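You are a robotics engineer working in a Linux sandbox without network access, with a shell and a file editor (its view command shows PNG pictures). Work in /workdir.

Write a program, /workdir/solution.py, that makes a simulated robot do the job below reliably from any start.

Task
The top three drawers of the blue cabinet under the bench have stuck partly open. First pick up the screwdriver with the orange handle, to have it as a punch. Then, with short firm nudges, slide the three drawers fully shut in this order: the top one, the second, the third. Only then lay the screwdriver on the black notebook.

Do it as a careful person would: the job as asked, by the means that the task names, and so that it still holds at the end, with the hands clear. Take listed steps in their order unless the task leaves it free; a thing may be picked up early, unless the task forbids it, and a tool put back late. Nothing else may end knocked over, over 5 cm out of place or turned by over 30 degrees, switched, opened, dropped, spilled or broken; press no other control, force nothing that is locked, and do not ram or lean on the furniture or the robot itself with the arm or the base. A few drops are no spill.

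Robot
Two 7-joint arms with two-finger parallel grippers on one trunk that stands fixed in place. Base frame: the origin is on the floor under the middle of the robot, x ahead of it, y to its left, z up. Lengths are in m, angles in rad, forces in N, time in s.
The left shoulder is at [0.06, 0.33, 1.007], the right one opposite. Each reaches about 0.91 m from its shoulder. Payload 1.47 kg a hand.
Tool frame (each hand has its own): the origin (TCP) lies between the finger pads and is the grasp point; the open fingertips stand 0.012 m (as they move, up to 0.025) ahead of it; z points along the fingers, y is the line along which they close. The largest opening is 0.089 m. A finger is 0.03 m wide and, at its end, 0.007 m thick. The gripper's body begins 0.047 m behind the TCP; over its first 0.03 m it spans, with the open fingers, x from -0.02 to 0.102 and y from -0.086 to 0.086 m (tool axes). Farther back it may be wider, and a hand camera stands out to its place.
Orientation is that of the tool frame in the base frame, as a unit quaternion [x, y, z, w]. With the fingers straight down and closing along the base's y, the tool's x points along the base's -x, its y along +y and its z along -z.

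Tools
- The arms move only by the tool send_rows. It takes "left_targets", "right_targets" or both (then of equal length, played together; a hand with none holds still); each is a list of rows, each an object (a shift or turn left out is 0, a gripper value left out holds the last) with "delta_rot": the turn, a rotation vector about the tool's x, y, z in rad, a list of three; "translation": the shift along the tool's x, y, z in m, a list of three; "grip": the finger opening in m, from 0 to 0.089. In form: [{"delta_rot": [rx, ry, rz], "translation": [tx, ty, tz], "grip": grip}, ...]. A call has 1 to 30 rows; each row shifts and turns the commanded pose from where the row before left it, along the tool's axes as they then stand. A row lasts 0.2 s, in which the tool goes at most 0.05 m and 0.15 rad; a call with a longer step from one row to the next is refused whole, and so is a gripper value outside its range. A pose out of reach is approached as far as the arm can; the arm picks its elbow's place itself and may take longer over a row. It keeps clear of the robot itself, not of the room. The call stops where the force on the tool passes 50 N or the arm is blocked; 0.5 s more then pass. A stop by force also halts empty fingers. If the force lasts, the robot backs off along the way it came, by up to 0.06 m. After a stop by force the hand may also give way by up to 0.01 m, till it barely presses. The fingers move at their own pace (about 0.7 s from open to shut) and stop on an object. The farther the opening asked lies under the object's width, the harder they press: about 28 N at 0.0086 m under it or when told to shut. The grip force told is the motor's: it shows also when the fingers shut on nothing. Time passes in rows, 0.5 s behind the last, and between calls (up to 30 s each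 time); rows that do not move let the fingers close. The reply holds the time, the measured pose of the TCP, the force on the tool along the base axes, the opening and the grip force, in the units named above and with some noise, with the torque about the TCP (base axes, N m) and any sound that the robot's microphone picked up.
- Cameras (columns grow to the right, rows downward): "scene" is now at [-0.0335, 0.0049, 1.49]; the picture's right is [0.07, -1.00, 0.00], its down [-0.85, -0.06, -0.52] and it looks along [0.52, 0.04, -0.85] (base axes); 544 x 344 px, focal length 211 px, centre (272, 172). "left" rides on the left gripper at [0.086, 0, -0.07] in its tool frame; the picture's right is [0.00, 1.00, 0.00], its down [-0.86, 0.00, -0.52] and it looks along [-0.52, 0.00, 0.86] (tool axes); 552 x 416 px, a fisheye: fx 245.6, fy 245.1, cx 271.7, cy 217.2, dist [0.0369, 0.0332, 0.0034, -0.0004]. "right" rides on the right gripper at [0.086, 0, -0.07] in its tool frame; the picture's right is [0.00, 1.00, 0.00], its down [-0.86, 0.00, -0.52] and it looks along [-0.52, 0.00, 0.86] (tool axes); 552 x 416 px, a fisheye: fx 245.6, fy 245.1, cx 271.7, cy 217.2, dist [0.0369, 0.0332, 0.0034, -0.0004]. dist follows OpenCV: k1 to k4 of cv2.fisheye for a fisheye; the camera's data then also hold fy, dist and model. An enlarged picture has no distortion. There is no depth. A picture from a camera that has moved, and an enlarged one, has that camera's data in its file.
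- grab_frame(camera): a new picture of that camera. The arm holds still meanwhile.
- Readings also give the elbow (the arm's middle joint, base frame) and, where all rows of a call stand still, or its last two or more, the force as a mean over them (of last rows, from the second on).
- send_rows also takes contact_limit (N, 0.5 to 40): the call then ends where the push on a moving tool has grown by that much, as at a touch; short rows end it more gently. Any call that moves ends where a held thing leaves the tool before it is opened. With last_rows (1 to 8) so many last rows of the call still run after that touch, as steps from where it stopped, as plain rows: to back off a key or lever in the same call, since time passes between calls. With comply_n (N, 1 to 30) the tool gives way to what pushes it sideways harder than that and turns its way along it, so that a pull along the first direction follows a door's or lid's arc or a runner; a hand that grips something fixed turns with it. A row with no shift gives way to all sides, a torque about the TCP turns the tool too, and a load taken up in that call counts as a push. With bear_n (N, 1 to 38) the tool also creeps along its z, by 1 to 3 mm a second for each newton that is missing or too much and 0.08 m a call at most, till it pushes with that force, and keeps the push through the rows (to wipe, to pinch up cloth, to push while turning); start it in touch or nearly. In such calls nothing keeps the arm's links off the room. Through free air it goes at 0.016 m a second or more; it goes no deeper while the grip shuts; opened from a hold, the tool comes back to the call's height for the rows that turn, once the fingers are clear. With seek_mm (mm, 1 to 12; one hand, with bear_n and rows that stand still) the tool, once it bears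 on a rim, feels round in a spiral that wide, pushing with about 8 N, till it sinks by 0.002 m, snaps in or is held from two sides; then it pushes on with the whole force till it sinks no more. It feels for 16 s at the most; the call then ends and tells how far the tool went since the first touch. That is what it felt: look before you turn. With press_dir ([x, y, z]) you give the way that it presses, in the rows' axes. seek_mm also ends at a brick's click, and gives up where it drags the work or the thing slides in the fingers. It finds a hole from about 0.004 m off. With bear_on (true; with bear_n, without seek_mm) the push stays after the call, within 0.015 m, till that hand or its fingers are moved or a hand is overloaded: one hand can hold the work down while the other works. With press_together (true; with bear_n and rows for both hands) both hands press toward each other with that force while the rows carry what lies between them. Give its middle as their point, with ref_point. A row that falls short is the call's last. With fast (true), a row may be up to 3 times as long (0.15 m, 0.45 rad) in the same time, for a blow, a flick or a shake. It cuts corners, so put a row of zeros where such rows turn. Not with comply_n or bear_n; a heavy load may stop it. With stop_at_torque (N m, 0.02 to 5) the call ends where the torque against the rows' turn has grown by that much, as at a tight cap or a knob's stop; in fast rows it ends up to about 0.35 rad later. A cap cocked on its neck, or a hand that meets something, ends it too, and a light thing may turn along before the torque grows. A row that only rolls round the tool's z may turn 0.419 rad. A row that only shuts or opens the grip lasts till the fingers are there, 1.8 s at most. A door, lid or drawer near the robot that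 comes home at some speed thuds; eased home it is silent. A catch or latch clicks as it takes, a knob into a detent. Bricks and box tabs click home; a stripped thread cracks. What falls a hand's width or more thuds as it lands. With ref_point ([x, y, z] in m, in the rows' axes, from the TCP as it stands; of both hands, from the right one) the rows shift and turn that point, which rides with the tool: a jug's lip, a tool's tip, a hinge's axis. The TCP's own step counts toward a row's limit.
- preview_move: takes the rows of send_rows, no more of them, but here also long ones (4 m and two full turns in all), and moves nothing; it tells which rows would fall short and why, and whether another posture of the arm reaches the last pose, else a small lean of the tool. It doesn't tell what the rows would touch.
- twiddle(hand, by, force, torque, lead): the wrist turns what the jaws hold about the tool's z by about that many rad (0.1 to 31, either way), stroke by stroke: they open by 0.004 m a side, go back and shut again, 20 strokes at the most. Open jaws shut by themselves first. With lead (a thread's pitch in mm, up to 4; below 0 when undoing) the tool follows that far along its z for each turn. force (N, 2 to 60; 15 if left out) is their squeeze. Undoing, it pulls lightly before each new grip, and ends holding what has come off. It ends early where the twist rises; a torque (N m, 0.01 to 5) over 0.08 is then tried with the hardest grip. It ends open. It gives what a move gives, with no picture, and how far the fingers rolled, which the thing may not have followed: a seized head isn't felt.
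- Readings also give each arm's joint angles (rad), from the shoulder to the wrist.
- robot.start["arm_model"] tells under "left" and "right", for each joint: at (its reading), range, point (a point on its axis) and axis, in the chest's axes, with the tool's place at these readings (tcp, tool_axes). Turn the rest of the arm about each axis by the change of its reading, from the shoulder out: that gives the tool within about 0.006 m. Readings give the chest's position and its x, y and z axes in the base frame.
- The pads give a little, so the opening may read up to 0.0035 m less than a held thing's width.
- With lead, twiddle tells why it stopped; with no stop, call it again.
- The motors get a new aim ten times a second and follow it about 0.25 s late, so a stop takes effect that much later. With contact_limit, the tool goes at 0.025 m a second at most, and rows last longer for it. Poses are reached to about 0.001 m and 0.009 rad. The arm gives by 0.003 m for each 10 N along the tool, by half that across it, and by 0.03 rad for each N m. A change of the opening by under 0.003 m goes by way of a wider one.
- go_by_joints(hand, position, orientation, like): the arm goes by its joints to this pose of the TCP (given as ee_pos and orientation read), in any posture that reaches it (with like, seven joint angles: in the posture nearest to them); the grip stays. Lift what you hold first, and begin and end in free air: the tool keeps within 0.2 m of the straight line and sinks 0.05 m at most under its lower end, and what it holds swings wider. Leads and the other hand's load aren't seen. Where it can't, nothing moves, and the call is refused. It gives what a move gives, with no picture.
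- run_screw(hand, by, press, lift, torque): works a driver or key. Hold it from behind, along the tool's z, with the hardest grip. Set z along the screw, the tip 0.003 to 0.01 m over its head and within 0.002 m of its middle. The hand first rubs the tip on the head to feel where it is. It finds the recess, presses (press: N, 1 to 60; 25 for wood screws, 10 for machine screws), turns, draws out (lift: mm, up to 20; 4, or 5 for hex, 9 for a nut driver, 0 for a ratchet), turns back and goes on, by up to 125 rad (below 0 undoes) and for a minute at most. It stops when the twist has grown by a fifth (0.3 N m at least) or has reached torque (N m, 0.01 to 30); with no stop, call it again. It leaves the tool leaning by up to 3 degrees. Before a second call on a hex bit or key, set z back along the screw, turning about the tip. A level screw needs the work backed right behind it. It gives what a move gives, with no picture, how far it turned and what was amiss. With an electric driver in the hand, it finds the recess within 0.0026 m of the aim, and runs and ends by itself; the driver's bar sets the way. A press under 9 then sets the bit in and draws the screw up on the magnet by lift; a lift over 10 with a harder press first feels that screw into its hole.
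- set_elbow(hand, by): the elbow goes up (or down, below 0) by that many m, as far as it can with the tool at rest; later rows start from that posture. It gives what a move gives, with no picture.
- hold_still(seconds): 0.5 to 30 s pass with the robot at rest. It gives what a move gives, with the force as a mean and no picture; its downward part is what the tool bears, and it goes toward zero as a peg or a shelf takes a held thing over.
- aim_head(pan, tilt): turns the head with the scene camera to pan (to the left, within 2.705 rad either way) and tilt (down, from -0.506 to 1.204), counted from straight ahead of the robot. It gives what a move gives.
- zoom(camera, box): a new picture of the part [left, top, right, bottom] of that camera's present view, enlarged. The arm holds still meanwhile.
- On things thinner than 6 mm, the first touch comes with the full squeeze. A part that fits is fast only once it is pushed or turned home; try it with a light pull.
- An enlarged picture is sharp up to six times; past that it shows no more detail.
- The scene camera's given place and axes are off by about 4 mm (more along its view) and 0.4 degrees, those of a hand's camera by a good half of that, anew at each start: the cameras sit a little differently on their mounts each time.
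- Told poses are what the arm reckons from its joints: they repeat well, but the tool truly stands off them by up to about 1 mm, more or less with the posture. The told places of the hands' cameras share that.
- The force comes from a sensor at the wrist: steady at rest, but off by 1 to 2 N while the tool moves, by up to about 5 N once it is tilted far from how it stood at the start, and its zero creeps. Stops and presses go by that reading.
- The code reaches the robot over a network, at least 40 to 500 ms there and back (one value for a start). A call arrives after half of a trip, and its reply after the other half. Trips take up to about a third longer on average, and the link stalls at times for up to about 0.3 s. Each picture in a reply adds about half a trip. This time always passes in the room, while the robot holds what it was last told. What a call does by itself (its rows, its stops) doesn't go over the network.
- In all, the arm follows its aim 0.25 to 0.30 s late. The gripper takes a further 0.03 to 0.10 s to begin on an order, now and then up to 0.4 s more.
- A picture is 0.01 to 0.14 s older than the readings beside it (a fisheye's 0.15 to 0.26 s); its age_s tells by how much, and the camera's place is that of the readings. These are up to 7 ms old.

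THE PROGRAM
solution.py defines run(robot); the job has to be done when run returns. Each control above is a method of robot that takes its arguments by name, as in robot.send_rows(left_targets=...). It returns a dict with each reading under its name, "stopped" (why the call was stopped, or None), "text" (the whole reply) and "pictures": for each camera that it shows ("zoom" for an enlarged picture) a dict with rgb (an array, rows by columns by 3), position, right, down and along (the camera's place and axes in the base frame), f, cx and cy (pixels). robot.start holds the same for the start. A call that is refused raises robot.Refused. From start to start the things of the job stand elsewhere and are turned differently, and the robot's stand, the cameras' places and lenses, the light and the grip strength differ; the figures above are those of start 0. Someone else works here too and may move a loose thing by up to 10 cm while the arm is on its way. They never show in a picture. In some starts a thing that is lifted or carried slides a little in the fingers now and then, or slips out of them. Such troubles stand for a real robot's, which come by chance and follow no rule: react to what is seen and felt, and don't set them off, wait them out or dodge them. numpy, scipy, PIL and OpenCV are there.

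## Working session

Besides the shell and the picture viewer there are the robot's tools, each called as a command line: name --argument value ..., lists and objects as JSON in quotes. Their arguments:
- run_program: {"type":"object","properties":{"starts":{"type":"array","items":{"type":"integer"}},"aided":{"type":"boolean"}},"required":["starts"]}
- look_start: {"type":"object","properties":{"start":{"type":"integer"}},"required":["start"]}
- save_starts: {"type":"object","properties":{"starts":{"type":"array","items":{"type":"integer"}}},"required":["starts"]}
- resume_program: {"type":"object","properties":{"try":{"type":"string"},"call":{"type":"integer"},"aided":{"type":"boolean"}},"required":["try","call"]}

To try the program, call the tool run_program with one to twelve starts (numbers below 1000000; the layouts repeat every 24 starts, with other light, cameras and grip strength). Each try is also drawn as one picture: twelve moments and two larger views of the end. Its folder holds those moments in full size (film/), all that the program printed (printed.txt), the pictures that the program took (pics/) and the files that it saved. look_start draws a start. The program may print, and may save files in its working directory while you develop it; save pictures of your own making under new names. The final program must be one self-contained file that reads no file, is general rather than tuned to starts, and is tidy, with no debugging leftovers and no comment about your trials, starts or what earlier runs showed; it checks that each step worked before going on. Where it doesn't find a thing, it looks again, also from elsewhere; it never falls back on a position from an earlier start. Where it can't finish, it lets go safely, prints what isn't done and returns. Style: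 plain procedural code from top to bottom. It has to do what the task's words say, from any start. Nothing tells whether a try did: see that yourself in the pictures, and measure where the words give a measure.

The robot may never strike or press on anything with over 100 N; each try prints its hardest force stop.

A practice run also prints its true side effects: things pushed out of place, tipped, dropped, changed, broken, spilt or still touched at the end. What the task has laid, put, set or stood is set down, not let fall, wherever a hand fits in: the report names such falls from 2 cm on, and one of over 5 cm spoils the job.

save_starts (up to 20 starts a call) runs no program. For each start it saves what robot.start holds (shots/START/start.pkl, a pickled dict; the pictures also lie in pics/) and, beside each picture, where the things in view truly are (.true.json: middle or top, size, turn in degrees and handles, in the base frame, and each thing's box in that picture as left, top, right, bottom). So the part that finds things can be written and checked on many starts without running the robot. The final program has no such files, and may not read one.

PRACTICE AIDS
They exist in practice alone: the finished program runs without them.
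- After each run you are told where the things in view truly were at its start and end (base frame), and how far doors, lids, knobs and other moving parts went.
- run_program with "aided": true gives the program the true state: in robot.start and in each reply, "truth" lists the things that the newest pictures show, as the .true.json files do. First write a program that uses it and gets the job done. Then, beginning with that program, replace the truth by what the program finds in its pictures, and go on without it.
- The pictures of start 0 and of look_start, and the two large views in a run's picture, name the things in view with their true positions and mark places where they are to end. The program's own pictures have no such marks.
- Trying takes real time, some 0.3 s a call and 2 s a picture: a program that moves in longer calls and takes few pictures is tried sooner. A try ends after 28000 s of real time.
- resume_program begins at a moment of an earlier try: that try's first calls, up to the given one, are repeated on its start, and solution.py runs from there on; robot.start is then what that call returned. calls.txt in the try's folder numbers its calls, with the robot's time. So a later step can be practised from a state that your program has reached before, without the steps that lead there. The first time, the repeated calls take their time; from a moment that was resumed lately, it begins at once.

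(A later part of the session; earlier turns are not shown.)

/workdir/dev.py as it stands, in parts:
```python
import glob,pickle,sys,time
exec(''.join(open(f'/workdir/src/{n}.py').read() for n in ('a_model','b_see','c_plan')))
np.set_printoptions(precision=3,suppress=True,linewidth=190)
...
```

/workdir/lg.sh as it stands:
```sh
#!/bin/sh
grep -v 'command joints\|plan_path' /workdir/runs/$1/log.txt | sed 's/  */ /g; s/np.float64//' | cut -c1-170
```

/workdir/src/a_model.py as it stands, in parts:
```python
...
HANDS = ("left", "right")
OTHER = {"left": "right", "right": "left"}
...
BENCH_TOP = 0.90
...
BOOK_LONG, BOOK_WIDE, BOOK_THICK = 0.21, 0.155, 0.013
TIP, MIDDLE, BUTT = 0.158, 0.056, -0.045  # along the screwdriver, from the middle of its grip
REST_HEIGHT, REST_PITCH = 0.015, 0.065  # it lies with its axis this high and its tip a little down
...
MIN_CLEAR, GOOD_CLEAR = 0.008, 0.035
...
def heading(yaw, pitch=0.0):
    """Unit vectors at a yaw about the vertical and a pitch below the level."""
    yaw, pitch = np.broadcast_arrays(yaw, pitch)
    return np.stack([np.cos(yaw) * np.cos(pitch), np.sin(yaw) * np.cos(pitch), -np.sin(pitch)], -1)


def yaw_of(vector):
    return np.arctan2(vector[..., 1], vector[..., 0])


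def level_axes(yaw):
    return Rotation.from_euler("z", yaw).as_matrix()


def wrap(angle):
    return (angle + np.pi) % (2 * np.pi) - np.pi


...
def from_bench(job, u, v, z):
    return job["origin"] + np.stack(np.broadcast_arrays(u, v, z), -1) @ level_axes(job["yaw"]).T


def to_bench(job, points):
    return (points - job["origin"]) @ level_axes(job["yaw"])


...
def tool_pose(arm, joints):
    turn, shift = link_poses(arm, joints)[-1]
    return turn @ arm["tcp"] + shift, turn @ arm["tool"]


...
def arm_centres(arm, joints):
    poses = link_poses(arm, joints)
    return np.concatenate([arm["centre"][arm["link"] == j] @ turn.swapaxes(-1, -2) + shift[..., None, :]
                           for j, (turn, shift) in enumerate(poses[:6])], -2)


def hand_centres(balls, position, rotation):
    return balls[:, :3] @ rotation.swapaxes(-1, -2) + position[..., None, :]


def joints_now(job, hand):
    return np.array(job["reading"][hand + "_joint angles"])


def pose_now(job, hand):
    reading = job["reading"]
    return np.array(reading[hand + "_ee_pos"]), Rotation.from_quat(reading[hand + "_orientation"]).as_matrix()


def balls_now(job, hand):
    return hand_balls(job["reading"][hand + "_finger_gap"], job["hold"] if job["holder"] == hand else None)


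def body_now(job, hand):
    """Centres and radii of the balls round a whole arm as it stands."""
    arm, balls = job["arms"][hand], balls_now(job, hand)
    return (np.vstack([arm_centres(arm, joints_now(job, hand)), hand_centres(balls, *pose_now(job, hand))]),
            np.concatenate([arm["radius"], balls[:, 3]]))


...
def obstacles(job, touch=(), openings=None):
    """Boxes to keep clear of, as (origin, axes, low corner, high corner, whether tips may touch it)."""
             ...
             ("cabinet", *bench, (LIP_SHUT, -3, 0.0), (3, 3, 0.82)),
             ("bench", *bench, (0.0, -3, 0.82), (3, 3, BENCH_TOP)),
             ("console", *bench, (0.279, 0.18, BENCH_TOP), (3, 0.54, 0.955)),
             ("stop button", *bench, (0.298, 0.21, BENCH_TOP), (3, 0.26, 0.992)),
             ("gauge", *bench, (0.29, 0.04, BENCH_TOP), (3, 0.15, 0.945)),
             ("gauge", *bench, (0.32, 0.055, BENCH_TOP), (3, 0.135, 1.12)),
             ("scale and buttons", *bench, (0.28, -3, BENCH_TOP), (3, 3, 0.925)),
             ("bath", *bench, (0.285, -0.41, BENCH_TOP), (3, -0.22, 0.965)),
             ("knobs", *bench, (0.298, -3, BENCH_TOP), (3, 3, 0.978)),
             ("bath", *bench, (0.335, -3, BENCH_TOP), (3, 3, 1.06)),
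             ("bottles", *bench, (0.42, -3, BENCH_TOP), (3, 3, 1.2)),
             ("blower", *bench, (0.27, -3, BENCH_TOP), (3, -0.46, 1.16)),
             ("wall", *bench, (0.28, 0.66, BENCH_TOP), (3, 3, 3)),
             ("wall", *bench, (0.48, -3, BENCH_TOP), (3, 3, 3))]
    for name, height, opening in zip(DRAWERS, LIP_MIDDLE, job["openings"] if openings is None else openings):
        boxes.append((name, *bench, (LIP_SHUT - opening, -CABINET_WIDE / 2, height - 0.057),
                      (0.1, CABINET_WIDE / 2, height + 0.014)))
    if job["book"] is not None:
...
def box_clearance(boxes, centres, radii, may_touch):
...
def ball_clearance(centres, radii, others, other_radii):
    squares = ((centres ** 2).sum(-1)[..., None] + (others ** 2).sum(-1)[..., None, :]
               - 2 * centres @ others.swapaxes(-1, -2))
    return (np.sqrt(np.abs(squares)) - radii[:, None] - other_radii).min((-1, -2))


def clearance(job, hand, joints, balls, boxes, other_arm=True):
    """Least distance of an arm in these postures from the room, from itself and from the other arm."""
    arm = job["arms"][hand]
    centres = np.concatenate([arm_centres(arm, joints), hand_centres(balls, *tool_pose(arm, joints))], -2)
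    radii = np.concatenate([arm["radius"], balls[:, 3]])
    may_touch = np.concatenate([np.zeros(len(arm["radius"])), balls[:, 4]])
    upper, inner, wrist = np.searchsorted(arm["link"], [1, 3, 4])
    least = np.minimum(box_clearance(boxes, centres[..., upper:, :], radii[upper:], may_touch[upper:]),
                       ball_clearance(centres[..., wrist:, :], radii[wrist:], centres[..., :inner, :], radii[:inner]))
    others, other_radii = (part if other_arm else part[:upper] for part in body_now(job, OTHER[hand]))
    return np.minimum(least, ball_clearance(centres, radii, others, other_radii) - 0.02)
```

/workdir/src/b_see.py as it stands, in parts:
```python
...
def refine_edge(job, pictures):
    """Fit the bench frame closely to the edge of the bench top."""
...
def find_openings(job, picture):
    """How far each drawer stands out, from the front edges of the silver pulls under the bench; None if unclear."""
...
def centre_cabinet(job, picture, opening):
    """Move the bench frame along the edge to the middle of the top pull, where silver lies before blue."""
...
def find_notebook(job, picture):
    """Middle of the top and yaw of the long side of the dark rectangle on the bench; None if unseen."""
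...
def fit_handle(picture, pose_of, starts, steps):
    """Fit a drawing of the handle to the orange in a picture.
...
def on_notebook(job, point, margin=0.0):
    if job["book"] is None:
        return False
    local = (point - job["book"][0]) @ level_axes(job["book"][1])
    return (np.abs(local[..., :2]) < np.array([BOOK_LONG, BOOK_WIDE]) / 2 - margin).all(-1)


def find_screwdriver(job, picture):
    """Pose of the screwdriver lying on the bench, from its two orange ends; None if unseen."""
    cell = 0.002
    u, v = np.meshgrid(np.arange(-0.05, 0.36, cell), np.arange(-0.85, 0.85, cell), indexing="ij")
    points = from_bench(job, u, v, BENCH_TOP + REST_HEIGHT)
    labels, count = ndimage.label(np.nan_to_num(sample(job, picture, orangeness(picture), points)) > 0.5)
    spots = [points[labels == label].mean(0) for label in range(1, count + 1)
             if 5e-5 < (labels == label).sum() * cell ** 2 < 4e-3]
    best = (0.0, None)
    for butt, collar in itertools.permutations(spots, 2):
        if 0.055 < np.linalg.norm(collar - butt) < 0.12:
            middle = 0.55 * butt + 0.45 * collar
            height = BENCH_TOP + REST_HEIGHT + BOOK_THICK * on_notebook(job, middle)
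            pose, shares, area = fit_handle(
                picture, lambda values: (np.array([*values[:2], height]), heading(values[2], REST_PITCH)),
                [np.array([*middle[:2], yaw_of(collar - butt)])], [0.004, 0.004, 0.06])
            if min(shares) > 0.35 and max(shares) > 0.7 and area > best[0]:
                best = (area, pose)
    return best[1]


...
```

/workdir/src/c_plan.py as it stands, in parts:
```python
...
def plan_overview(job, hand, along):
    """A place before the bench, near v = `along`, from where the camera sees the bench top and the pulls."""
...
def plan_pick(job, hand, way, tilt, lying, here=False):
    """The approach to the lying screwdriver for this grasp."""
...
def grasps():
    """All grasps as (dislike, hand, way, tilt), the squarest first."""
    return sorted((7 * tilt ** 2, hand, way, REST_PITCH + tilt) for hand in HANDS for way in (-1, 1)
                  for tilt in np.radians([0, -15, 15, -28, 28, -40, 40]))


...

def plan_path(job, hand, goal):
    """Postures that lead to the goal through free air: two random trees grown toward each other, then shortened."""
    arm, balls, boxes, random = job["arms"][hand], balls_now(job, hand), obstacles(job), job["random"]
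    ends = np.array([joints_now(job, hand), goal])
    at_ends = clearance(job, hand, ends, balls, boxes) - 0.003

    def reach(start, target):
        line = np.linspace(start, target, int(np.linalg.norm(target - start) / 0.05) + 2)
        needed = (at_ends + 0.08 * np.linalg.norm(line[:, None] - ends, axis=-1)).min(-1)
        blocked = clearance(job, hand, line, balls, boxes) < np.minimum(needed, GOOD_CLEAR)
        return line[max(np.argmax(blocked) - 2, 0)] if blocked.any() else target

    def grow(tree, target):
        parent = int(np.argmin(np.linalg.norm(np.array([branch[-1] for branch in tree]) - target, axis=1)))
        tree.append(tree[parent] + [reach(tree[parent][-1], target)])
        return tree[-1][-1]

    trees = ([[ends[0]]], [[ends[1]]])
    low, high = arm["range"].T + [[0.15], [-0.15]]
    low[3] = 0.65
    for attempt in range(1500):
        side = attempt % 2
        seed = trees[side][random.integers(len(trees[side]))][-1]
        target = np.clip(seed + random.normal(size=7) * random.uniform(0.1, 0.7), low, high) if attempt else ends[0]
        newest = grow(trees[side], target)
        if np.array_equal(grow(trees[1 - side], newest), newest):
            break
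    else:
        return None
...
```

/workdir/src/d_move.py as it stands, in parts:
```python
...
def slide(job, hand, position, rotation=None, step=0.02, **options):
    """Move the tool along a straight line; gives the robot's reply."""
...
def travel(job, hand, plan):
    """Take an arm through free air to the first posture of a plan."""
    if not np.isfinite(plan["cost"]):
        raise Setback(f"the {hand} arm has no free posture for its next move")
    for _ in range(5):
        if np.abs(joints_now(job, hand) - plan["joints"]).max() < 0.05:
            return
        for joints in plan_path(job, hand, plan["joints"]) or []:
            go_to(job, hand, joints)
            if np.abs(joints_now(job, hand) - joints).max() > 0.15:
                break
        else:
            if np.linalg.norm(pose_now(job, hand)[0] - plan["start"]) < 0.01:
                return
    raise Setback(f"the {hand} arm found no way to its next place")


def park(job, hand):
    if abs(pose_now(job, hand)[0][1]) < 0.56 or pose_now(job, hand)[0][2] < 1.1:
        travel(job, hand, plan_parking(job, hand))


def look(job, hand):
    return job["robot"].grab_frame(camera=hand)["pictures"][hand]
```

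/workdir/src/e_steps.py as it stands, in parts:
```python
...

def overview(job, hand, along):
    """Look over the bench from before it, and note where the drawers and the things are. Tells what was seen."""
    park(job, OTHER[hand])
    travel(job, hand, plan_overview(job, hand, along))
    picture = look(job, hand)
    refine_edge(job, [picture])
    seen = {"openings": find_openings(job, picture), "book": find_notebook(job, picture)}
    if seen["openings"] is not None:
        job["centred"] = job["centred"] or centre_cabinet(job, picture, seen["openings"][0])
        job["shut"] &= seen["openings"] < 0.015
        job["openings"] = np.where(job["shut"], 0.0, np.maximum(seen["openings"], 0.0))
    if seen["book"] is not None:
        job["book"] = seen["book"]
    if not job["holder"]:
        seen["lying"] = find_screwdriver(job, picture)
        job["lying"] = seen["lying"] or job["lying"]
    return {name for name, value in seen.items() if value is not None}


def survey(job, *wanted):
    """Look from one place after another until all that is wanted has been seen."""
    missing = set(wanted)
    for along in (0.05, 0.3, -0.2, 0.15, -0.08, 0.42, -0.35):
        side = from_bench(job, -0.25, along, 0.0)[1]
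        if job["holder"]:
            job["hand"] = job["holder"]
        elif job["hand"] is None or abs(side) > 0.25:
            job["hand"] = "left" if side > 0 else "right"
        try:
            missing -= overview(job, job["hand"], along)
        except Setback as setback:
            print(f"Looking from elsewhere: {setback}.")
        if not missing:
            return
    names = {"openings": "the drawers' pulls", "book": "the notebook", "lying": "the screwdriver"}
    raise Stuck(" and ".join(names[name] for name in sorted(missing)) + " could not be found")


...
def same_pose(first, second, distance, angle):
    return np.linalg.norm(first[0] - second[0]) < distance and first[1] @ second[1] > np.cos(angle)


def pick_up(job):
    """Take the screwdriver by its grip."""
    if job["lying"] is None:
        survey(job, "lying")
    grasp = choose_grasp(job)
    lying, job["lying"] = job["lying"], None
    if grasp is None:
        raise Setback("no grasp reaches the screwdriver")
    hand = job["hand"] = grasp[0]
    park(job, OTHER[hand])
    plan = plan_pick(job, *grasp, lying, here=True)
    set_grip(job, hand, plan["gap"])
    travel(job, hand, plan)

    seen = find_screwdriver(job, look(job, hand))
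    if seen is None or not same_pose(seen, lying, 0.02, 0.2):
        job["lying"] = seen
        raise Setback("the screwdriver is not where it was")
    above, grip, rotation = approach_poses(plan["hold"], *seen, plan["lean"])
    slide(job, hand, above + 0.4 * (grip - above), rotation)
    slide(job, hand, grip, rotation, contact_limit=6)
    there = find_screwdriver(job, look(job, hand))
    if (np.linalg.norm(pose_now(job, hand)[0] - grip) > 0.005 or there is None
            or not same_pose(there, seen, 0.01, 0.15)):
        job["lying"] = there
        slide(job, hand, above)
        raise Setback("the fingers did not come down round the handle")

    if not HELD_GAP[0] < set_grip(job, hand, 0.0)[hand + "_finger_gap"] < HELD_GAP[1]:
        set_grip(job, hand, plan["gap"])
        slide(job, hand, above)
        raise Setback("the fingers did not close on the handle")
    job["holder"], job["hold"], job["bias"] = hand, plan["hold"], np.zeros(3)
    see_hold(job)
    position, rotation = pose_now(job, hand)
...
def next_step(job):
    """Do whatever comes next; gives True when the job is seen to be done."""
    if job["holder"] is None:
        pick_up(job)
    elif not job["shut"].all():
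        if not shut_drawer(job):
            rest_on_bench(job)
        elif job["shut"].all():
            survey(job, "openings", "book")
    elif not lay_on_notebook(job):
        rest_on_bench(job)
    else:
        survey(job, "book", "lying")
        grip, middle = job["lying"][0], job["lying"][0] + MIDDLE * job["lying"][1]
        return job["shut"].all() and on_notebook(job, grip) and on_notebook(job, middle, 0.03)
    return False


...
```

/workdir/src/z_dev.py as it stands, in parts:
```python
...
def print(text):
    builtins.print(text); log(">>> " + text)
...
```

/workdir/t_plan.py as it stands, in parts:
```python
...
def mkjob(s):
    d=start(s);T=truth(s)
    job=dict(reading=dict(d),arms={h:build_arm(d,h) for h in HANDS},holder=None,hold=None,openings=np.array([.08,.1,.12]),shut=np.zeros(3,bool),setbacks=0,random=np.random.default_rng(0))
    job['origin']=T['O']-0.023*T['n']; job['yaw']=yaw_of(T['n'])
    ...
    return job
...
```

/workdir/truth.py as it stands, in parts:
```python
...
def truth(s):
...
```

View /workdir/m.png

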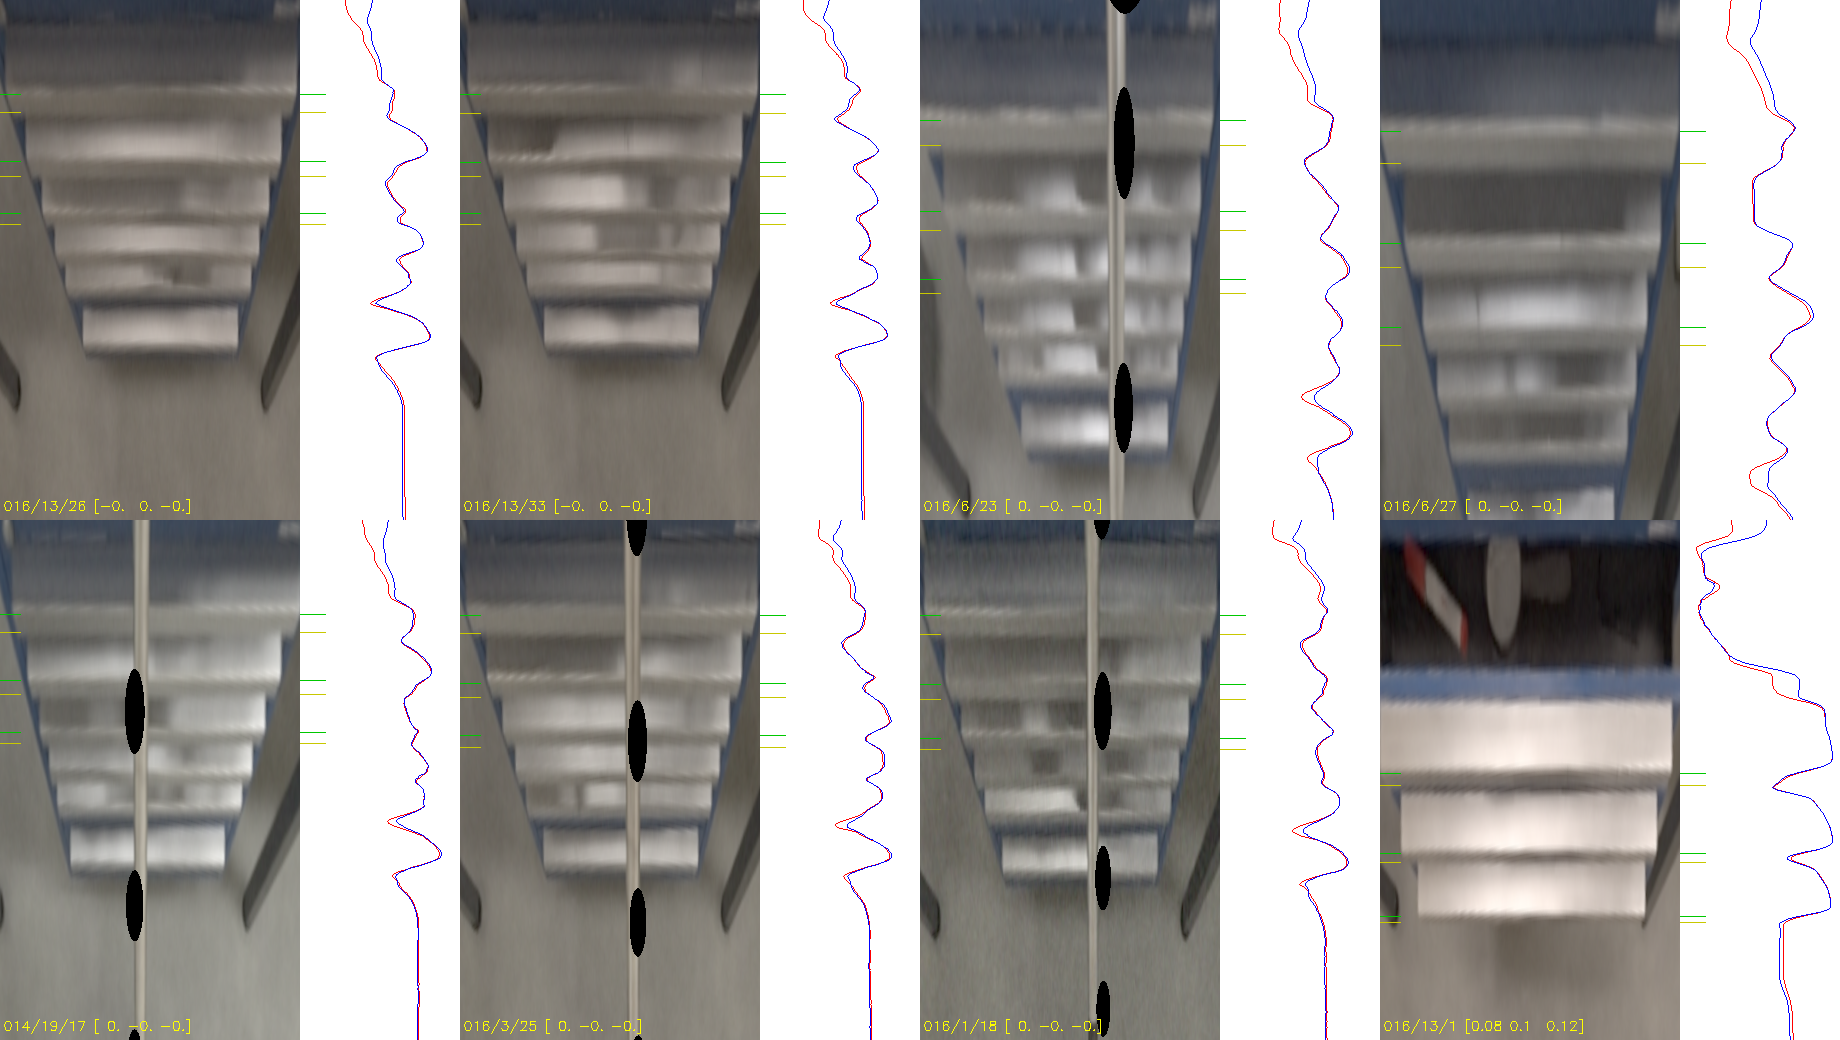

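```bash
cd /workdir && python3 - <<'E'
import re
def sub(f,a,b):
    s=open(f).read(); assert s.count(a)==1,(f,a,s.count(a)); open(f,'w').write(s.replace(a,b))
A,B,C,D,Ee=[f'src/{n}.py' for n in ('a_model','b_see','c_plan','d_move','e_steps')]
sub(A,'''             ("knobs", *bench, (0.298, -3, BENCH_TOP), (3, 3, 0.978)),
''','''             ("bath's knobs", *bench, (0.298, -0.42, BENCH_TOP), (3, -0.21, 0.978)),
             ("console's knobs", *bench, (0.298, 0.18, BENCH_TOP), (3, 0.54, 0.978)),
''')
sub(A,'''    upper, inner, wrist = np.searchsorted(arm["link"], [1, 3, 4])
    least = np.minimum(box_clearance(boxes, centres[..., upper:, :], radii[upper:], may_touch[upper:]),
                       ball_clearance(centres[..., wrist:, :], radii[wrist:], centres[..., :inner, :], radii[:inner]))
    others, other_radii = (part if other_arm else part[:upper] for part in body_now(job, OTHER[hand]))
''','''    shoulder, upper, inner, wrist = np.searchsorted(arm["link"], [1, 2, 3, 4])
    # The shoulder cannot get out of the way, so it is allowed nearer to the room.
    room_radii = radii - (np.arange(len(radii)) < upper) * (GOOD_CLEAR - MIN_CLEAR)
    least = np.minimum(box_clearance(boxes, centres[..., shoulder:, :], room_radii[shoulder:], may_touch[shoulder:]),
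                       ball_clearance(centres[..., wrist:, :], radii[wrist:], centres[..., :inner, :], radii[:inner]))
    others, other_radii = (part if other_arm else part[:shoulder] for part in body_now(job, OTHER[hand]))
''')
sub(C,'''def plan_path(job, hand, goal):
    """Postures that lead to the goal through free air: two random trees grown toward each other, then shortened."""
    arm, balls, boxes, random = job["arms"][hand], balls_now(job, hand), obstacles(job), job["random"]
    ends = np.array([joints_now(job, hand), goal])
    at_ends''','''def plan_path(job, hand, goal):
    """Postures that lead to the goal through free air, if possible without a detour toward the instruments."""
    arm, balls, boxes = job["arms"][hand], balls_now(job, hand), obstacles(job)
    ends = np.array([joints_now(job, hand), goal])
    centres = np.concatenate([arm_centres(arm, ends), hand_centres(balls, *tool_pose(arm, ends))], -2)
    depth = max(to_bench(job, centres)[..., 0].max() + 0.12, 0.08)
    behind = (job["origin"], level_axes(job["yaw"]), np.array([depth, -3, 0]), np.array([3, 3, 3]), False)
    for room, margin in (([*boxes, behind], GOOD_CLEAR), (boxes, GOOD_CLEAR), (boxes, 2 * MIN_CLEAR)):
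        path = search_path(job, hand, ends, room, margin)
        if path is not None:
            return path
    return []


def search_path(job, hand, ends, boxes, margin):
    """A path between two postures: two random trees are grown toward each other, then the way is shortened."""
    arm, balls, random = job["arms"][hand], balls_now(job, hand), job["random"]
    at_ends''')
sub(C,'np.minimum(needed, GOOD_CLEAR)','np.minimum(needed, margin)')
sub(C,'for attempt in range(1500):','for attempt in range(600):')
sub(D,'plan_path(job, hand, plan["joints"]) or []:','plan_path(job, hand, plan["joints"]):')
sub(B,'''def find_screwdriver(job, picture):''','''def fit_lying(job, picture, middle, yaw):
    """Fit the handle as it lies on the bench or the notebook, beginning at this place and yaw."""
    height = BENCH_TOP + REST_HEIGHT + BOOK_THICK * on_notebook(job, middle)
    return fit_handle(picture, lambda values: (np.array([*values[:2], height]), heading(values[2], REST_PITCH)),
                      [np.array([*middle[:2], yaw])], [0.004, 0.004, 0.06])


def find_screwdriver(job, picture):''')
sub(B,'''            middle = 0.55 * butt + 0.45 * collar
            height = BENCH_TOP + REST_HEIGHT + BOOK_THICK * on_notebook(job, middle)
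            pose, shares, area = fit_handle(
                picture, lambda values: (np.array([*values[:2], height]), heading(values[2], REST_PITCH)),
                [np.array([*middle[:2], yaw_of(collar - butt)])], [0.004, 0.004, 0.06])
''','''            pose, shares, area = fit_lying(job, picture, 0.55 * butt + 0.45 * collar, yaw_of(collar - butt))
''')
sub(Ee,'''    there = find_screwdriver(job, look(job, hand))
    if (np.linalg.norm(pose_now(job, hand)[0] - grip) > 0.005 or there is None
            or not same_pose(there, seen, 0.01, 0.15)):
        job["lying"] = there
        slide(job, hand, above)
''','''    there, shares, _ = fit_lying(job, look(job, hand), seen[0], yaw_of(seen[1]))
    if (np.linalg.norm(pose_now(job, hand)[0] - grip) > 0.005 or max(shares) < 0.7
            or not same_pose(there, seen, 0.01, 0.15)):
        slide(job, hand, above)
''')
E
./lg.sh 016_start5 | grep -B6 -A3 'Trying' ; ./lg.sh 016_start10 | grep -B6 -A3 'Trying'; ls runs/016_start13 | grep -v look_
```

```text
[ 15.5 #1] find_screwdriver [0.115 0.04 0.915] -79 err [-3.537 2.06 0. ] 0.6 (0.2s)
[ 15.5 #1] choose_grasp ('right', 1, (0.3267993877991494)) (9.7s)
[ 35.6 #1] travel right cost 0.51 at [0.112 0.055 1.018] q [ 0.939 0.384 -0.64 1.489 -0.034 1.378 1.724] (0.0s)
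[ 35.6 #2] find_screwdriver [0.117 0.037 0.915] -80 err [-1.471 -1.02 0. ] -0.5 (0.3s)
[ 39.9 #2] command right [0.115 0.04 0.929] F [0.4, 0.6, 0.7] gap 0.0601 (0.0s)
[ 39.9 #3] find_screwdriver [ 0.053 -0.018 0.915] -85 err [-1.537 -0.728 0. ] 0.4 (0.2s)
>>> Trying again: the fingers did not come down round the handle.
[ 41.9 #3] choose_grasp ('right', 1, (0.3267993877991494)) (10.8s)
[ 54.8 #3] travel right cost 0.21 at [ 0.052 -0.003 1.018] q [ 1.04 0.087 -0.697 1.821 -0.204 1.325 1.876] (0.0s)
[ 54.8 #4] find_screwdriver [ 0.053 -0.019 0.915] -84 err [-1.247 -0.853 0. ] 0.6 (0.2s)
[ 9.0 #1] find_screwdriver [ 0.14 -0.173 0.915] 75 err [-2.746 -0.528 0. ] 1.2 (0.2s)
[ 9.0 #1] choose_grasp ('right', 1, (0.3267993877991494)) (7.4s)
[ 23.1 #1] travel right cost 0.31 at [ 0.136 -0.188 1.018] q [ 0.335 0.262 -0.545 1.628 0.413 1.295 -1.622] (0.0s)
[ 23.1 #2] find_screwdriver [ 0.143 -0.171 0.915] 74 err [0.396 1.571 0. ] -0.3 (0.2s)
[ 27.8 #2] command right [ 0.141 -0.175 0.929] F [0.1, 0.1, 0.1] gap 0.06 (0.0s)
[ 27.8 #3] find_screwdriver [ 0.216 -0.107 0.915] 71 err [-0.181 1.727 0. ] -0.2 (0.2s)
>>> Trying again: the fingers did not come down round the handle.
[ 30.9 #3] choose_grasp ('right', 1, (0.3267993877991494)) (6.0s)
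[ 39.4 #3] travel right cost 1.34 at [ 0.21 -0.121 1.018] q [ 0.316 0.514 -0.468 1.284 0.49 1.351 -1.426] (0.0s)
[ 39.4 #4] find_screwdriver [ 0.215 -0.107 0.915] 71 err [-0.598 1.461 0. ] -0.5 (0.2s)
calls.txt
film
film.png
log.txt
pics
printed.txt
solution.py
```

```bash
cd /workdir && python3 - <<'E'
def sub(f,a,b):
    s=open(f).read(); assert s.count(a)==1,(f,a,s.count(a)); open(f,'w').write(s.replace(a,b))
A,B,C,D,Ee=[f'src/{n}.py' for n in ('a_model','b_see','c_plan','d_move','e_steps')]
sub(Ee,'''            or not same_pose(there, seen, 0.01, 0.15)):
        slide(job, hand, above)
''','''            or not same_pose(there, seen, 0.01, 0.15)):
        slide(job, hand, above)
        job["lying"] = find_screwdriver(job, look(job, hand))
''')
sub(Ee,'''def overview(job, hand, along):
    """Look over the bench from before it, and note where the drawers and the things are. Tells what was seen."""
    park(job, OTHER[hand])
    travel(job, hand, plan_overview(job, hand, along))
    picture = look(job, hand)
    refine_edge(job, [picture])
    seen = {"openings": find_openings(job, picture), "book": find_notebook(job, picture)}
    if seen["openings"] is not None:
        job["centred"] = job["centred"] or centre_cabinet(job, picture, seen["openings"][0])
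        job["shut"] &= seen["openings"] < 0.015
        job["openings"] = np.where(job["shut"], 0.0, np.maximum(seen["openings"], 0.0))
    if seen["book"] is not None:
        job["book"] = seen["book"]
    if not job["holder"]:
        seen["lying"] = find_screwdriver(job, picture)
        job["lying"] = seen["lying"] or job["lying"]
    return {name for name, value in seen.items() if value is not None}
''','''def overview(job, hand, along, wanted):
    """Look over the bench from before it, and note where the wanted things are. Tells which were seen."""
    park(job, OTHER[hand])
    travel(job, hand, plan_overview(job, hand, along))
    picture = look(job, hand)
    refine_edge(job, [picture])
    seen = set()
    for name, find in (("book", find_notebook), ("lying", find_screwdriver), ("openings", find_openings)):
        found = find(job, picture) if name in wanted else None
        if found is not None:
            job[name] = found
            seen.add(name)
    if "openings" in seen:
        job["centred"] = job["centred"] or centre_cabinet(job, picture, job["openings"][0])
        job["shut"] &= job["openings"] < 0.02
        job["openings"] = np.where(job["shut"], 0.0, np.maximum(job["openings"], 0.0))
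    return seen
''')
sub(Ee,'missing -= overview(job, job["hand"], along)','missing -= overview(job, job["hand"], along, wanted)')
sub(Ee,'''        survey(job, "lying")
    grasp''','''        survey(job, "book", "lying")
    grasp''')
sub(Ee,'return job["shut"].all() and on_notebook(job, grip)','return on_notebook(job, grip)')
E
grep -H '>>>' runs/01[2-6]*/log.txt | grep -v Done | cut -c6-170; cat > t_mc.py <<'E'
from t_plan import *
rng=np.random.default_rng(int(sys.argv[1])); lo,hi=map(float,sys.argv[3:5]); bad=0
for k in range(int(sys.argv[2])):
    s=int(rng.integers(24)); job=mkjob(s)
    while True:
        u,v,yaw=rng.uniform(lo,hi),rng.uniform(-0.35,0.45),rng.uniform(0,2*np.pi)
        mid=from_bench(job,u,v,BENCH_TOP+REST_HEIGHT); ax=heading(job['yaw']+yaw,REST_PITCH)
        d=to_bench(job,mid+np.array([[BUTT],[TIP]])*ax)[:,0]
        if d[0]<0.265 and d[1]<0.275 and d[0]>0.0 and d[1]>-0.05 and not np.any(on_notebook(job,mid+np.linspace(BUTT,TIP,6)[:,None]*ax,-0.02)): break
    job['lying']=(mid,ax)
    c=sorted((dl+plan_pick(job,*g,job['lying'])['cost'],g) for dl,*g in grasps())
    n=sum(np.isfinite(x[0]) for x in c); bad+=n==0
    if n<4: print(s,f'u {u:.3f} v {v:.3f} yaw {np.degrees(yaw):.0f} n {n} best {c[0][0]:.1f} {c[0][1]}',flush=True)
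print('bad',bad)
E
(timeout 500 python3 t_mc.py 1 60 0.2 0.26 > /tmp/mc1.txt &  timeout 500 python3 t_mc.py 2 60 0.02 0.2 > /tmp/mc2.txt; wait); cat /tmp/mc1.txt /tmp/mc2.txt
```

```text
012_start14/log.txt:>>> Trying again: the handle is not to be made out in the fingers.
012_start14/log.txt:>>> Trying again: the handle is not to be made out in the fingers.
012_start14/log.txt:>>> Trying again: the handle is not to be made out in the fingers.
012_start14/log.txt:>>> Trying again: the handle is not to be made out in the fingers.
012_start14/log.txt:>>> Trying again: the handle is not to be made out in the fingers.
012_start14/log.txt:>>> Trying again: the handle is not to be made out in the fingers.
012_start14/log.txt:>>> Trying again: the handle is not to be made out in the fingers.
012_start14/log.txt:>>> Trying again: the handle is not to be made out in the fingers.
012_start14/log.txt:>>> Trying again: the handle is not to be made out in the fingers.
012_start14/log.txt:>>> Not done, as too many steps went wrong.
012_start19/log.txt:>>> Not done, as the screwdriver could not be found.
012_start2/log.txt:>>> Trying again: the fingers did not come down round the handle.
012_start3/log.txt:>>> Trying again: the screwdriver slipped out of the fingers.
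012_start3/log.txt:>>> Trying again: a move was stopped (right hand): the held thing left the tool; the commanded pose is now the measured one.
012_start3/log.txt:>>> Not done, as the screwdriver could not be found.
012_start7/log.txt:>>> Trying again: the fingers did not come down round the handle.
012_start7/log.txt:>>> Trying again: the handle is not to be made out in the fingers.
012_start7/log.txt:>>> Trying again: the handle is not to be made out in the fingers.
012_start7/log.txt:>>> Trying again: the handle is not to be made out in the fingers.
012_start7/log.txt:>>> Trying again: the handle is not to be made out in the fingers.
012_start7/log.txt:>>> Trying again: the handle is not to be made out in the fingers.
012_start7/log.txt:>>> Trying again: the handle is not to be made out in the fingers.
012_start7/log.txt:>>> Trying again: the handle is not to be made out in the fingers.
012_start7/log.txt:>>> Trying again: the handle is not to be made out in the fingers.
012_start7/log.txt:>>> Not done, as too many steps went wrong.
013_start14/log.txt:>>> handle [[0.523, -0.1, 0.732]]
013_start14/log.txt:>>> push [-0.07   0.001  0.732] [-0.12, -0.25, -1.1] [0.08]
013_start14/log.txt:>>> push [-0.061 -0.001  0.731] [-0.41, -0.35, -1.11] [0.08]
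013_start14/log.txt:>>> push [-0.054  0.001  0.732] [-3.52, -0.67, -0.34] [0.0761]
013_start14/log.txt:>>> push [-0.041 -0.001  0.733] [-0.78, -0.06, -1.06] [0.0637]
013_start14/log.txt:>>> push [-0.035 -0.001  0.732] [-3.47, -0.8, -0.29] [0.057]
013_start14/log.txt:>>> push [-0.025  0.     0.731] [-2.87, -0.61, -0.63] [0.0468]
013_start14/log.txt:>>> push [-0.016  0.001  0.733] [-2.84, -0.38, -1.26] [0.038]
013_start14/log.txt:>>> push [-0.007 -0.001  0.733] [-1.92, 0.49, -0.75] [0.0292]
013_start14/log.txt:>>> push [ 0.001 -0.     0.732] [-2.77, -0.25, -0.17] [0.021]
013_start14/log.txt:>>> push [0.012 0.    0.732] [-0.01, -0.28, -0.87] [0.0]
013_start14/log.txt:>>> probe 24 [ 33.417  -0.453 755.716] False [-0.1, -0.2, -0.9]
013_start14/log.txt:>>> probe 21 [ 33.195  -0.389 751.836] False [0.3, -0.2, -0.8]
013_start14/log.txt:>>> probe 18 [ 33.377   0.177 751.1  ] False [0.5, 0.0, 0.4]
013_start14/log.txt:>>> probe 15 [ 22.279   0.811 746.339] True [-0.7, 0.0, -1.2]
013_start14/log.txt:>>> probe 12 [ 22.36    0.938 743.838] True [-0.7, 0.0, -1.5]
013_start14/log.txt:>>> probe 9 [ 22.437   0.33  741.384] True [-0.7, -0.3, -0.8]
013_start14/log.txt:>>> probe 6 [ 22.123   0.721 737.157] True [-0.6, 0.2, -0.9]
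013_start14/log.txt:>>> probe 3 [ 22.438   0.532 734.846] True [-0.5, -0.2, -0.8]
013_start14/log.txt:>>> probe 0 [ 22.239  -0.369 731.776] True [-0.2, 0.0, -0.5]
013_start14/log.txt:>>> probe -3 [ 22.3     0.585 728.776] True [-0.3, 0.3, -1.0]
013_start14/log.txt:>>> probe -6 [ 22.298   0.284 727.085] True [-0.4, -0.2, -0.8]
013_start14/log.txt:>>> probe -9 [ 33.017  -0.442 721.305] False [0.2, -0.5, -2.4]
013_start14/log.txt:>>> probe -12 [ 33.353  -0.094 720.43 ] False [0.1, -0.1, -0.9]
013_start14/log.txt:>>> probe -15 [ 32.86    1.439 717.29 ] False [0.0, -0.3, -0.8]
013_start14/log.txt:>>> probe -18 [ 32.7    -0.516 714.437] False [-0.3, -0.2, -0.9]
013_start14/log.txt:>>> probe -21 [ 33.12    1.458 710.7  ] False [-0.2, 0.0, -0.6]
014_start14/log.txt:>>> Trying again: the screwdriver did not come to rest where it should.
014_start14/log.txt:>>> Trying again: the screwdriver did not come to rest where it should.
014_start14/log.txt:>>> Trying again: the screwdriver did not come to rest where it should.
014_start3/log.txt:>>> Trying again: the right arm found no way to its next place.
014_start3/log.txt:>>> Trying again: the right arm found no way to its next place.
014_start3/log.txt:>>> Trying again: the right arm found no way to its next place.
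014_start3/log.txt:>>> Trying again: the right arm found no way to its next place.
014_start3/log.txt:>>> Trying again: the right arm found no way to its next place.
014_start3/log.txt:>>> Trying again: the right arm found no way to its next place.
014_start3/log.txt:>>> Trying again: the right arm found no way to its next place.
014_start3/log.txt:>>> Stopped, as too many steps went wrong. Not done: laying the screwdriver on the notebook.
015_start3/log.txt:>>> {'cost': np.float64(3.659078686942453), 'joints': array([ 0.7  ,  0.775, -0.033,  0.853, -0.107,  1.144, -0.534]), 'index': np.int64(358), 'st
015_start3/log.txt:>>> [ 0.993  0.457 -0.033  1.04  -0.3    1.422 -2.168]
015_start3/log.txt:>>> 1.0 [ 0.7    0.775 -0.033  0.853 -0.107  1.144 -0.534] it found no way there; nothing moved
015_start3/log.txt:>>> 0.9 [ 0.729  0.743 -0.033  0.872 -0.126  1.172 -0.697] it found no way there; nothing moved
015_start3/log.txt:>>> 0.75 ok [ 0.773  0.696 -0.033  0.9   -0.155  1.213 -0.942] [ 0.778  0.695 -0.045  0.902 -0.145  1.211 -0.946]
015_start3/log.txt:>>> clock: 167.3
015_start3/log.txt:>>> [-0.    -0.     0.001]
016_start10/log.txt:>>> Trying again: the fingers did not come down round the handle.
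016_start13/log.txt:>>> Looking from elsewhere: the screwdriver slipped out of the fingers.
016_start13/log.txt:>>> Trying again: the screwdriver slipped out of the fingers.
016_start13/log.txt:>>> Looking from elsewhere: a move was stopped (left hand): the held thing left the tool; the commanded pose is now the measured one.
016_start13/log.txt:>>> Trying again: the fingers did not come down round the handle.
016_start13/log.txt:>>> Trying again: the notebook or the screwdriver has shifted.
016_start15/log.txt:>>> Looking from elsewhere: the right arm found no way to its next place.
016_start15/log.txt:>>> Looking from elsewhere: the right arm found no way to its next place.
016_start15/log.txt:>>> Looking from elsewhere: the right arm found no way to its next place.
016_start15/log.txt:>>> Looking from elsewhere: the right arm found no way to its next place.
016_start15/log.txt:>>> Looking from elsewhere: the right arm found no way to its next place.
016_start15/log.txt:>>> Looking from elsewhere: the right arm found no way to its next place.
016_start15/log.txt:>>> Looking from elsewhere: the right arm found no way to its next place.
016_start15/log.txt:>>> Stopped, as the notebook and the screwdriver and the drawers' pulls could not be found. Not done: shutting the top drawer, shutting the secon
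016_start16/log.txt:>>> Trying again: the fingers did not come down round the handle.
016_start16/log.txt:>>> Trying again: the fingers did not come down round the handle.
016_start16/log.txt:>>> Trying again: the fingers did not come down round the handle.
016_start16/log.txt:>>> Trying again: the fingers did not come down round the handle.
016_start4/log.txt:>>> Trying again: the screwdriver slipped out of the fingers.
016_start4/log.txt:>>> Trying again: no grasp reaches the screwdriver.
016_start4/log.txt:>>> Trying again: no grasp reaches the screwdriver.
016_start4/log.txt:>>> Trying again: no grasp reaches the screwdriver.
016_start4/log.txt:>>> Trying again: no grasp reaches the screwdriver.
016_start4/log.txt:>>> Trying again: no grasp reaches the screwdriver.
016_start4/log.txt:>>> Trying again: no grasp reaches the screwdriver.
016_start4/log.txt:>>> Stopped, as too many steps went wrong. Not done: shutting the top drawer, shutting the second drawer, shutting the third drawer, laying the sc
016_start5/log.txt:>>> Trying again: the fingers did not come down round the handle.
016_start6/log.txt:>>> Trying again: the screwdriver slipped out of the fingers.
016_start6/log.txt:>>> Looking from elsewhere: a move was stopped (right hand): the held thing left the tool; the commanded pose is now the measured one.
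016_start8/log.txt:>>> Trying again: the notebook or the screwdriver has shifted.
12 u 0.243 v 0.083 yaw 100 n 0 best inf ['left', -1, np.float64(-0.6331317007977317)]
3 u 0.251 v 0.124 yaw 94 n 0 best inf ['left', -1, np.float64(-0.6331317007977317)]
6 u 0.253 v 0.178 yaw 88 n 0 best inf ['left', -1, np.float64(-0.6331317007977317)]
17 u 0.238 v 0.298 yaw 123 n 0 best inf ['left', -1, np.float64(-0.6331317007977317)]
3 u 0.246 v 0.283 yaw 273 n 0 best inf ['left', -1, np.float64(-0.6331317007977317)]
6 u 0.218 v 0.265 yaw 189 n 0 best inf ['left', -1, np.float64(-0.6331317007977317)]
18 u 0.238 v -0.060 yaw 274 n 0 best inf ['left', -1, np.float64(-0.6331317007977317)]
3 u 0.208 v -0.041 yaw 122 n 0 best inf ['left', -1, np.float64(-0.6331317007977317)]
20 u 0.257 v -0.070 yaw 272 n 0 best inf ['left', -1, np.float64(-0.6331317007977317)]
1 u 0.234 v 0.146 yaw 90 n 0 best inf ['left', -1, np.float64(-0.6331317007977317)]
1 u 0.235 v 0.294 yaw 96 n 2 best 5.8 ['left', -1, np.float64(0.065)]
3 u 0.238 v -0.193 yaw 88 n 0 best inf ['left', -1, np.float64(-0.6331317007977317)]
6 u 0.232 v -0.179 yaw 280 n 0 best inf ['left', -1, np.float64(-0.6331317007977317)]
6 u 0.238 v -0.045 yaw 243 n 0 best inf ['left', -1, np.float64(-0.6331317007977317)]
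1 u 0.243 v -0.177 yaw 116 n 0 best inf ['left', -1, np.float64(-0.6331317007977317)]
0 u 0.234 v -0.245 yaw 258 n 0 best inf ['left', -1, np.float64(-0.6331317007977317)]
11 u 0.255 v -0.224 yaw 273 n 0 best inf ['left', -1, np.float64(-0.6331317007977317)]
1 u 0.219 v -0.146 yaw 269 n 2 best 4.3 ['right', 1, np.float64(0.065)]
20 u 0.243 v -0.094 yaw 250 n 0 best inf ['left', -1, np.float64(-0.6331317007977317)]
1 u 0.247 v 0.052 yaw 81 n 0 best inf ['left', -1, np.float64(-0.6331317007977317)]
7 u 0.238 v -0.065 yaw 77 n 0 best inf ['left', -1, np.float64(-0.6331317007977317)]
4 u 0.256 v -0.164 yaw 261 n 0 best inf ['left', -1, np.float64(-0.6331317007977317)]
3 u 0.250 v 0.366 yaw 98 n 0 best inf ['left', -1, np.float64(-0.6331317007977317)]
bad 21
6 u 0.195 v 0.124 yaw 276 n 0 best inf ['left', -1, np.float64(-0.6331317007977317)]
0 u 0.114 v -0.345 yaw 53 n 0 best inf ['left', -1, np.float64(-0.6331317007977317)]
19 u 0.093 v 0.430 yaw 218 n 0 best inf ['left', -1, np.float64(-0.6331317007977317)]
0 u 0.141 v -0.186 yaw 93 n 0 best inf ['left', -1, np.float64(-0.6331317007977317)]
6 u 0.171 v -0.071 yaw 305 n 0 best inf ['left', -1, np.float64(-0.6331317007977317)]
0 u 0.160 v -0.245 yaw 293 n 0 best inf ['left', -1, np.float64(-0.6331317007977317)]
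bad 6
```

```bash
cd /workdir && python3 - <<'E'
from t_plan import *
for s in range(24):
    job=mkjob(s)
    sh=[to_bench(job,job['arms'][h]['point'][1]) for h in HANDS]
    l=job['lying']; 
    d=min(np.linalg.norm((l[0]-job['arms'][h]['point'][1])[:2]) for h in HANDS)
    db=min(np.linalg.norm((job['book'][0]-job['arms'][h]['point'][1])[:2]) for h in HANDS)
    print(s,'yaw %.0f'%np.degrees(job['yaw']),'shoulders',sh[0][:2],sh[1][:2],'sd',to_bench(job,l[0])[:2],'%.0f'%np.degrees(wrap(yaw_of(l[1])-job['yaw'])),'dist %.2f'%d,'book',to_bench(job,job['book'][0])[:2],'%.2f'%db)
a=job['arms']['left']; print(a['point']-a['point'][1]); print(a['range']); print(a['tcp']-a['point'][1])
E
```

```text
0 yaw 45 shoulders [-0.15  0.64] [-0.62  0.17] sd [0.02 0.03] -42 dist 0.64 book [0.13 0.24] 0.49
1 yaw -0 shoulders [-0.52  0.33] [-0.52 -0.33] sd [ 0.1  -0.15] -68 dist 0.64 book [0.08 0.39] 0.60
2 yaw -0 shoulders [-0.42  0.53] [-0.42 -0.13] sd [0.23 0.17] -82 dist 0.71 book [0.13 0.37] 0.57
3 yaw -0 shoulders [-0.57  0.38] [-0.57 -0.28] sd [0.17 0.03] -124 dist 0.80 book [0.11 0.23] 0.70
4 yaw -0 shoulders [-0.42  0.43] [-0.42 -0.23] sd [ 0.12 -0.17] 146 dist 0.55 book [0.12 0.26] 0.57
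5 yaw -0 shoulders [-0.42  0.53] [-0.42 -0.13] sd [0.11 0.03] -80 dist 0.56 book [0.12 0.37] 0.56
6 yaw -0 shoulders [-0.62  0.53] [-0.62 -0.13] sd [0.15 0.13] -180 dist 0.82 book [0.07 0.41] 0.70
7 yaw -0 shoulders [-0.32  0.53] [-0.32 -0.13] sd [0.15 0.1 ] 148 dist 0.52 book [0.17 0.36] 0.52
8 yaw -0 shoulders [-0.42  0.43] [-0.42 -0.23] sd [0.12 0.  ] 132 dist 0.59 book [0.09 0.43] 0.51
9 yaw -0 shoulders [-0.42  0.43] [-0.42 -0.23] sd [0.09 0.12] -30 dist 0.60 book [0.08 0.3 ] 0.52
10 yaw -0 shoulders [-0.42  0.48] [-0.42 -0.18] sd [ 0.14 -0.18] 74 dist 0.56 book [0.14 0.32] 0.58
11 yaw -0 shoulders [-0.42  0.53] [-0.42 -0.13] sd [0.09 0.07] 29 dist 0.55 book [0.14 0.45] 0.57
12 yaw -0 shoulders [-0.42  0.48] [-0.42 -0.18] sd [ 0.16 -0.14] -173 dist 0.58 book [0.09 0.25] 0.56
13 yaw -0 shoulders [-0.42  0.38] [-0.42 -0.28] sd [0.18 0.08] -175 dist 0.68 book [0.15 0.29] 0.58
14 yaw -0 shoulders [-0.52  0.43] [-0.52 -0.23] sd [ 0.03 -0.18] 31 dist 0.55 book [0.12 0.49] 0.64
15 yaw -45 shoulders [-0.57 -0.02] [-0.1  -0.49] sd [ 0.08 -0.05] 75 dist 0.48 book [0.15 0.32] 0.80
16 yaw -0 shoulders [-0.42  0.43] [-0.42 -0.23] sd [ 0.12 -0.14] -111 dist 0.55 book [0.12 0.4 ] 0.54
17 yaw -0 shoulders [-0.42  0.48] [-0.42 -0.18] sd [ 0.17 -0.18] -153 dist 0.59 book [0.17 0.05] 0.63
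18 yaw -0 shoulders [-0.47  0.48] [-0.47 -0.18] sd [0.07 0.03] -95 dist 0.58 book [0.15 0.37] 0.63
19 yaw -45 shoulders [-0.62 -0.07] [-0.15 -0.54] sd [ 0.12 -0.04] -154 dist 0.58 book [0.13 0.24] 0.81
20 yaw -0 shoulders [-0.52  0.43] [-0.52 -0.23] sd [ 0.1  -0.28] 97 dist 0.62 book [0.12 0.39] 0.64
21 yaw -0 shoulders [-0.42  0.43] [-0.42 -0.23] sd [0.05 0.02] -67 dist 0.53 book [0.18 0.23] 0.63
22 yaw 45 shoulders [-0.2   0.34] [-0.67 -0.13] sd [ 0.22 -0.25] 88 dist 0.73 book [0.17 0.18] 0.41
23 yaw -0 shoulders [-0.47  0.43] [-0.47 -0.23] sd [ 0.19 -0.08] 98 dist 0.68 book [0.13 0.2 ] 0.64
[[ 0.    0.    0.  ]
 [ 0.    0.    0.  ]
 [-0.05  0.05  0.28]
 [-0.01  0.02  0.3 ]
 [ 0.26 -0.2   0.37]
 [ 0.26 -0.2   0.37]
 [ 0.32 -0.24  0.28]]
[[-3.05  3.05]
 [-2.02  2.06]
 [-3.05  3.05]
 [-0.05  3.16]
 [-3.05  3.05]
 [-1.66  3.11]
 [-3.05  3.05]]
[ 0.32 -0.24  0.13]
```

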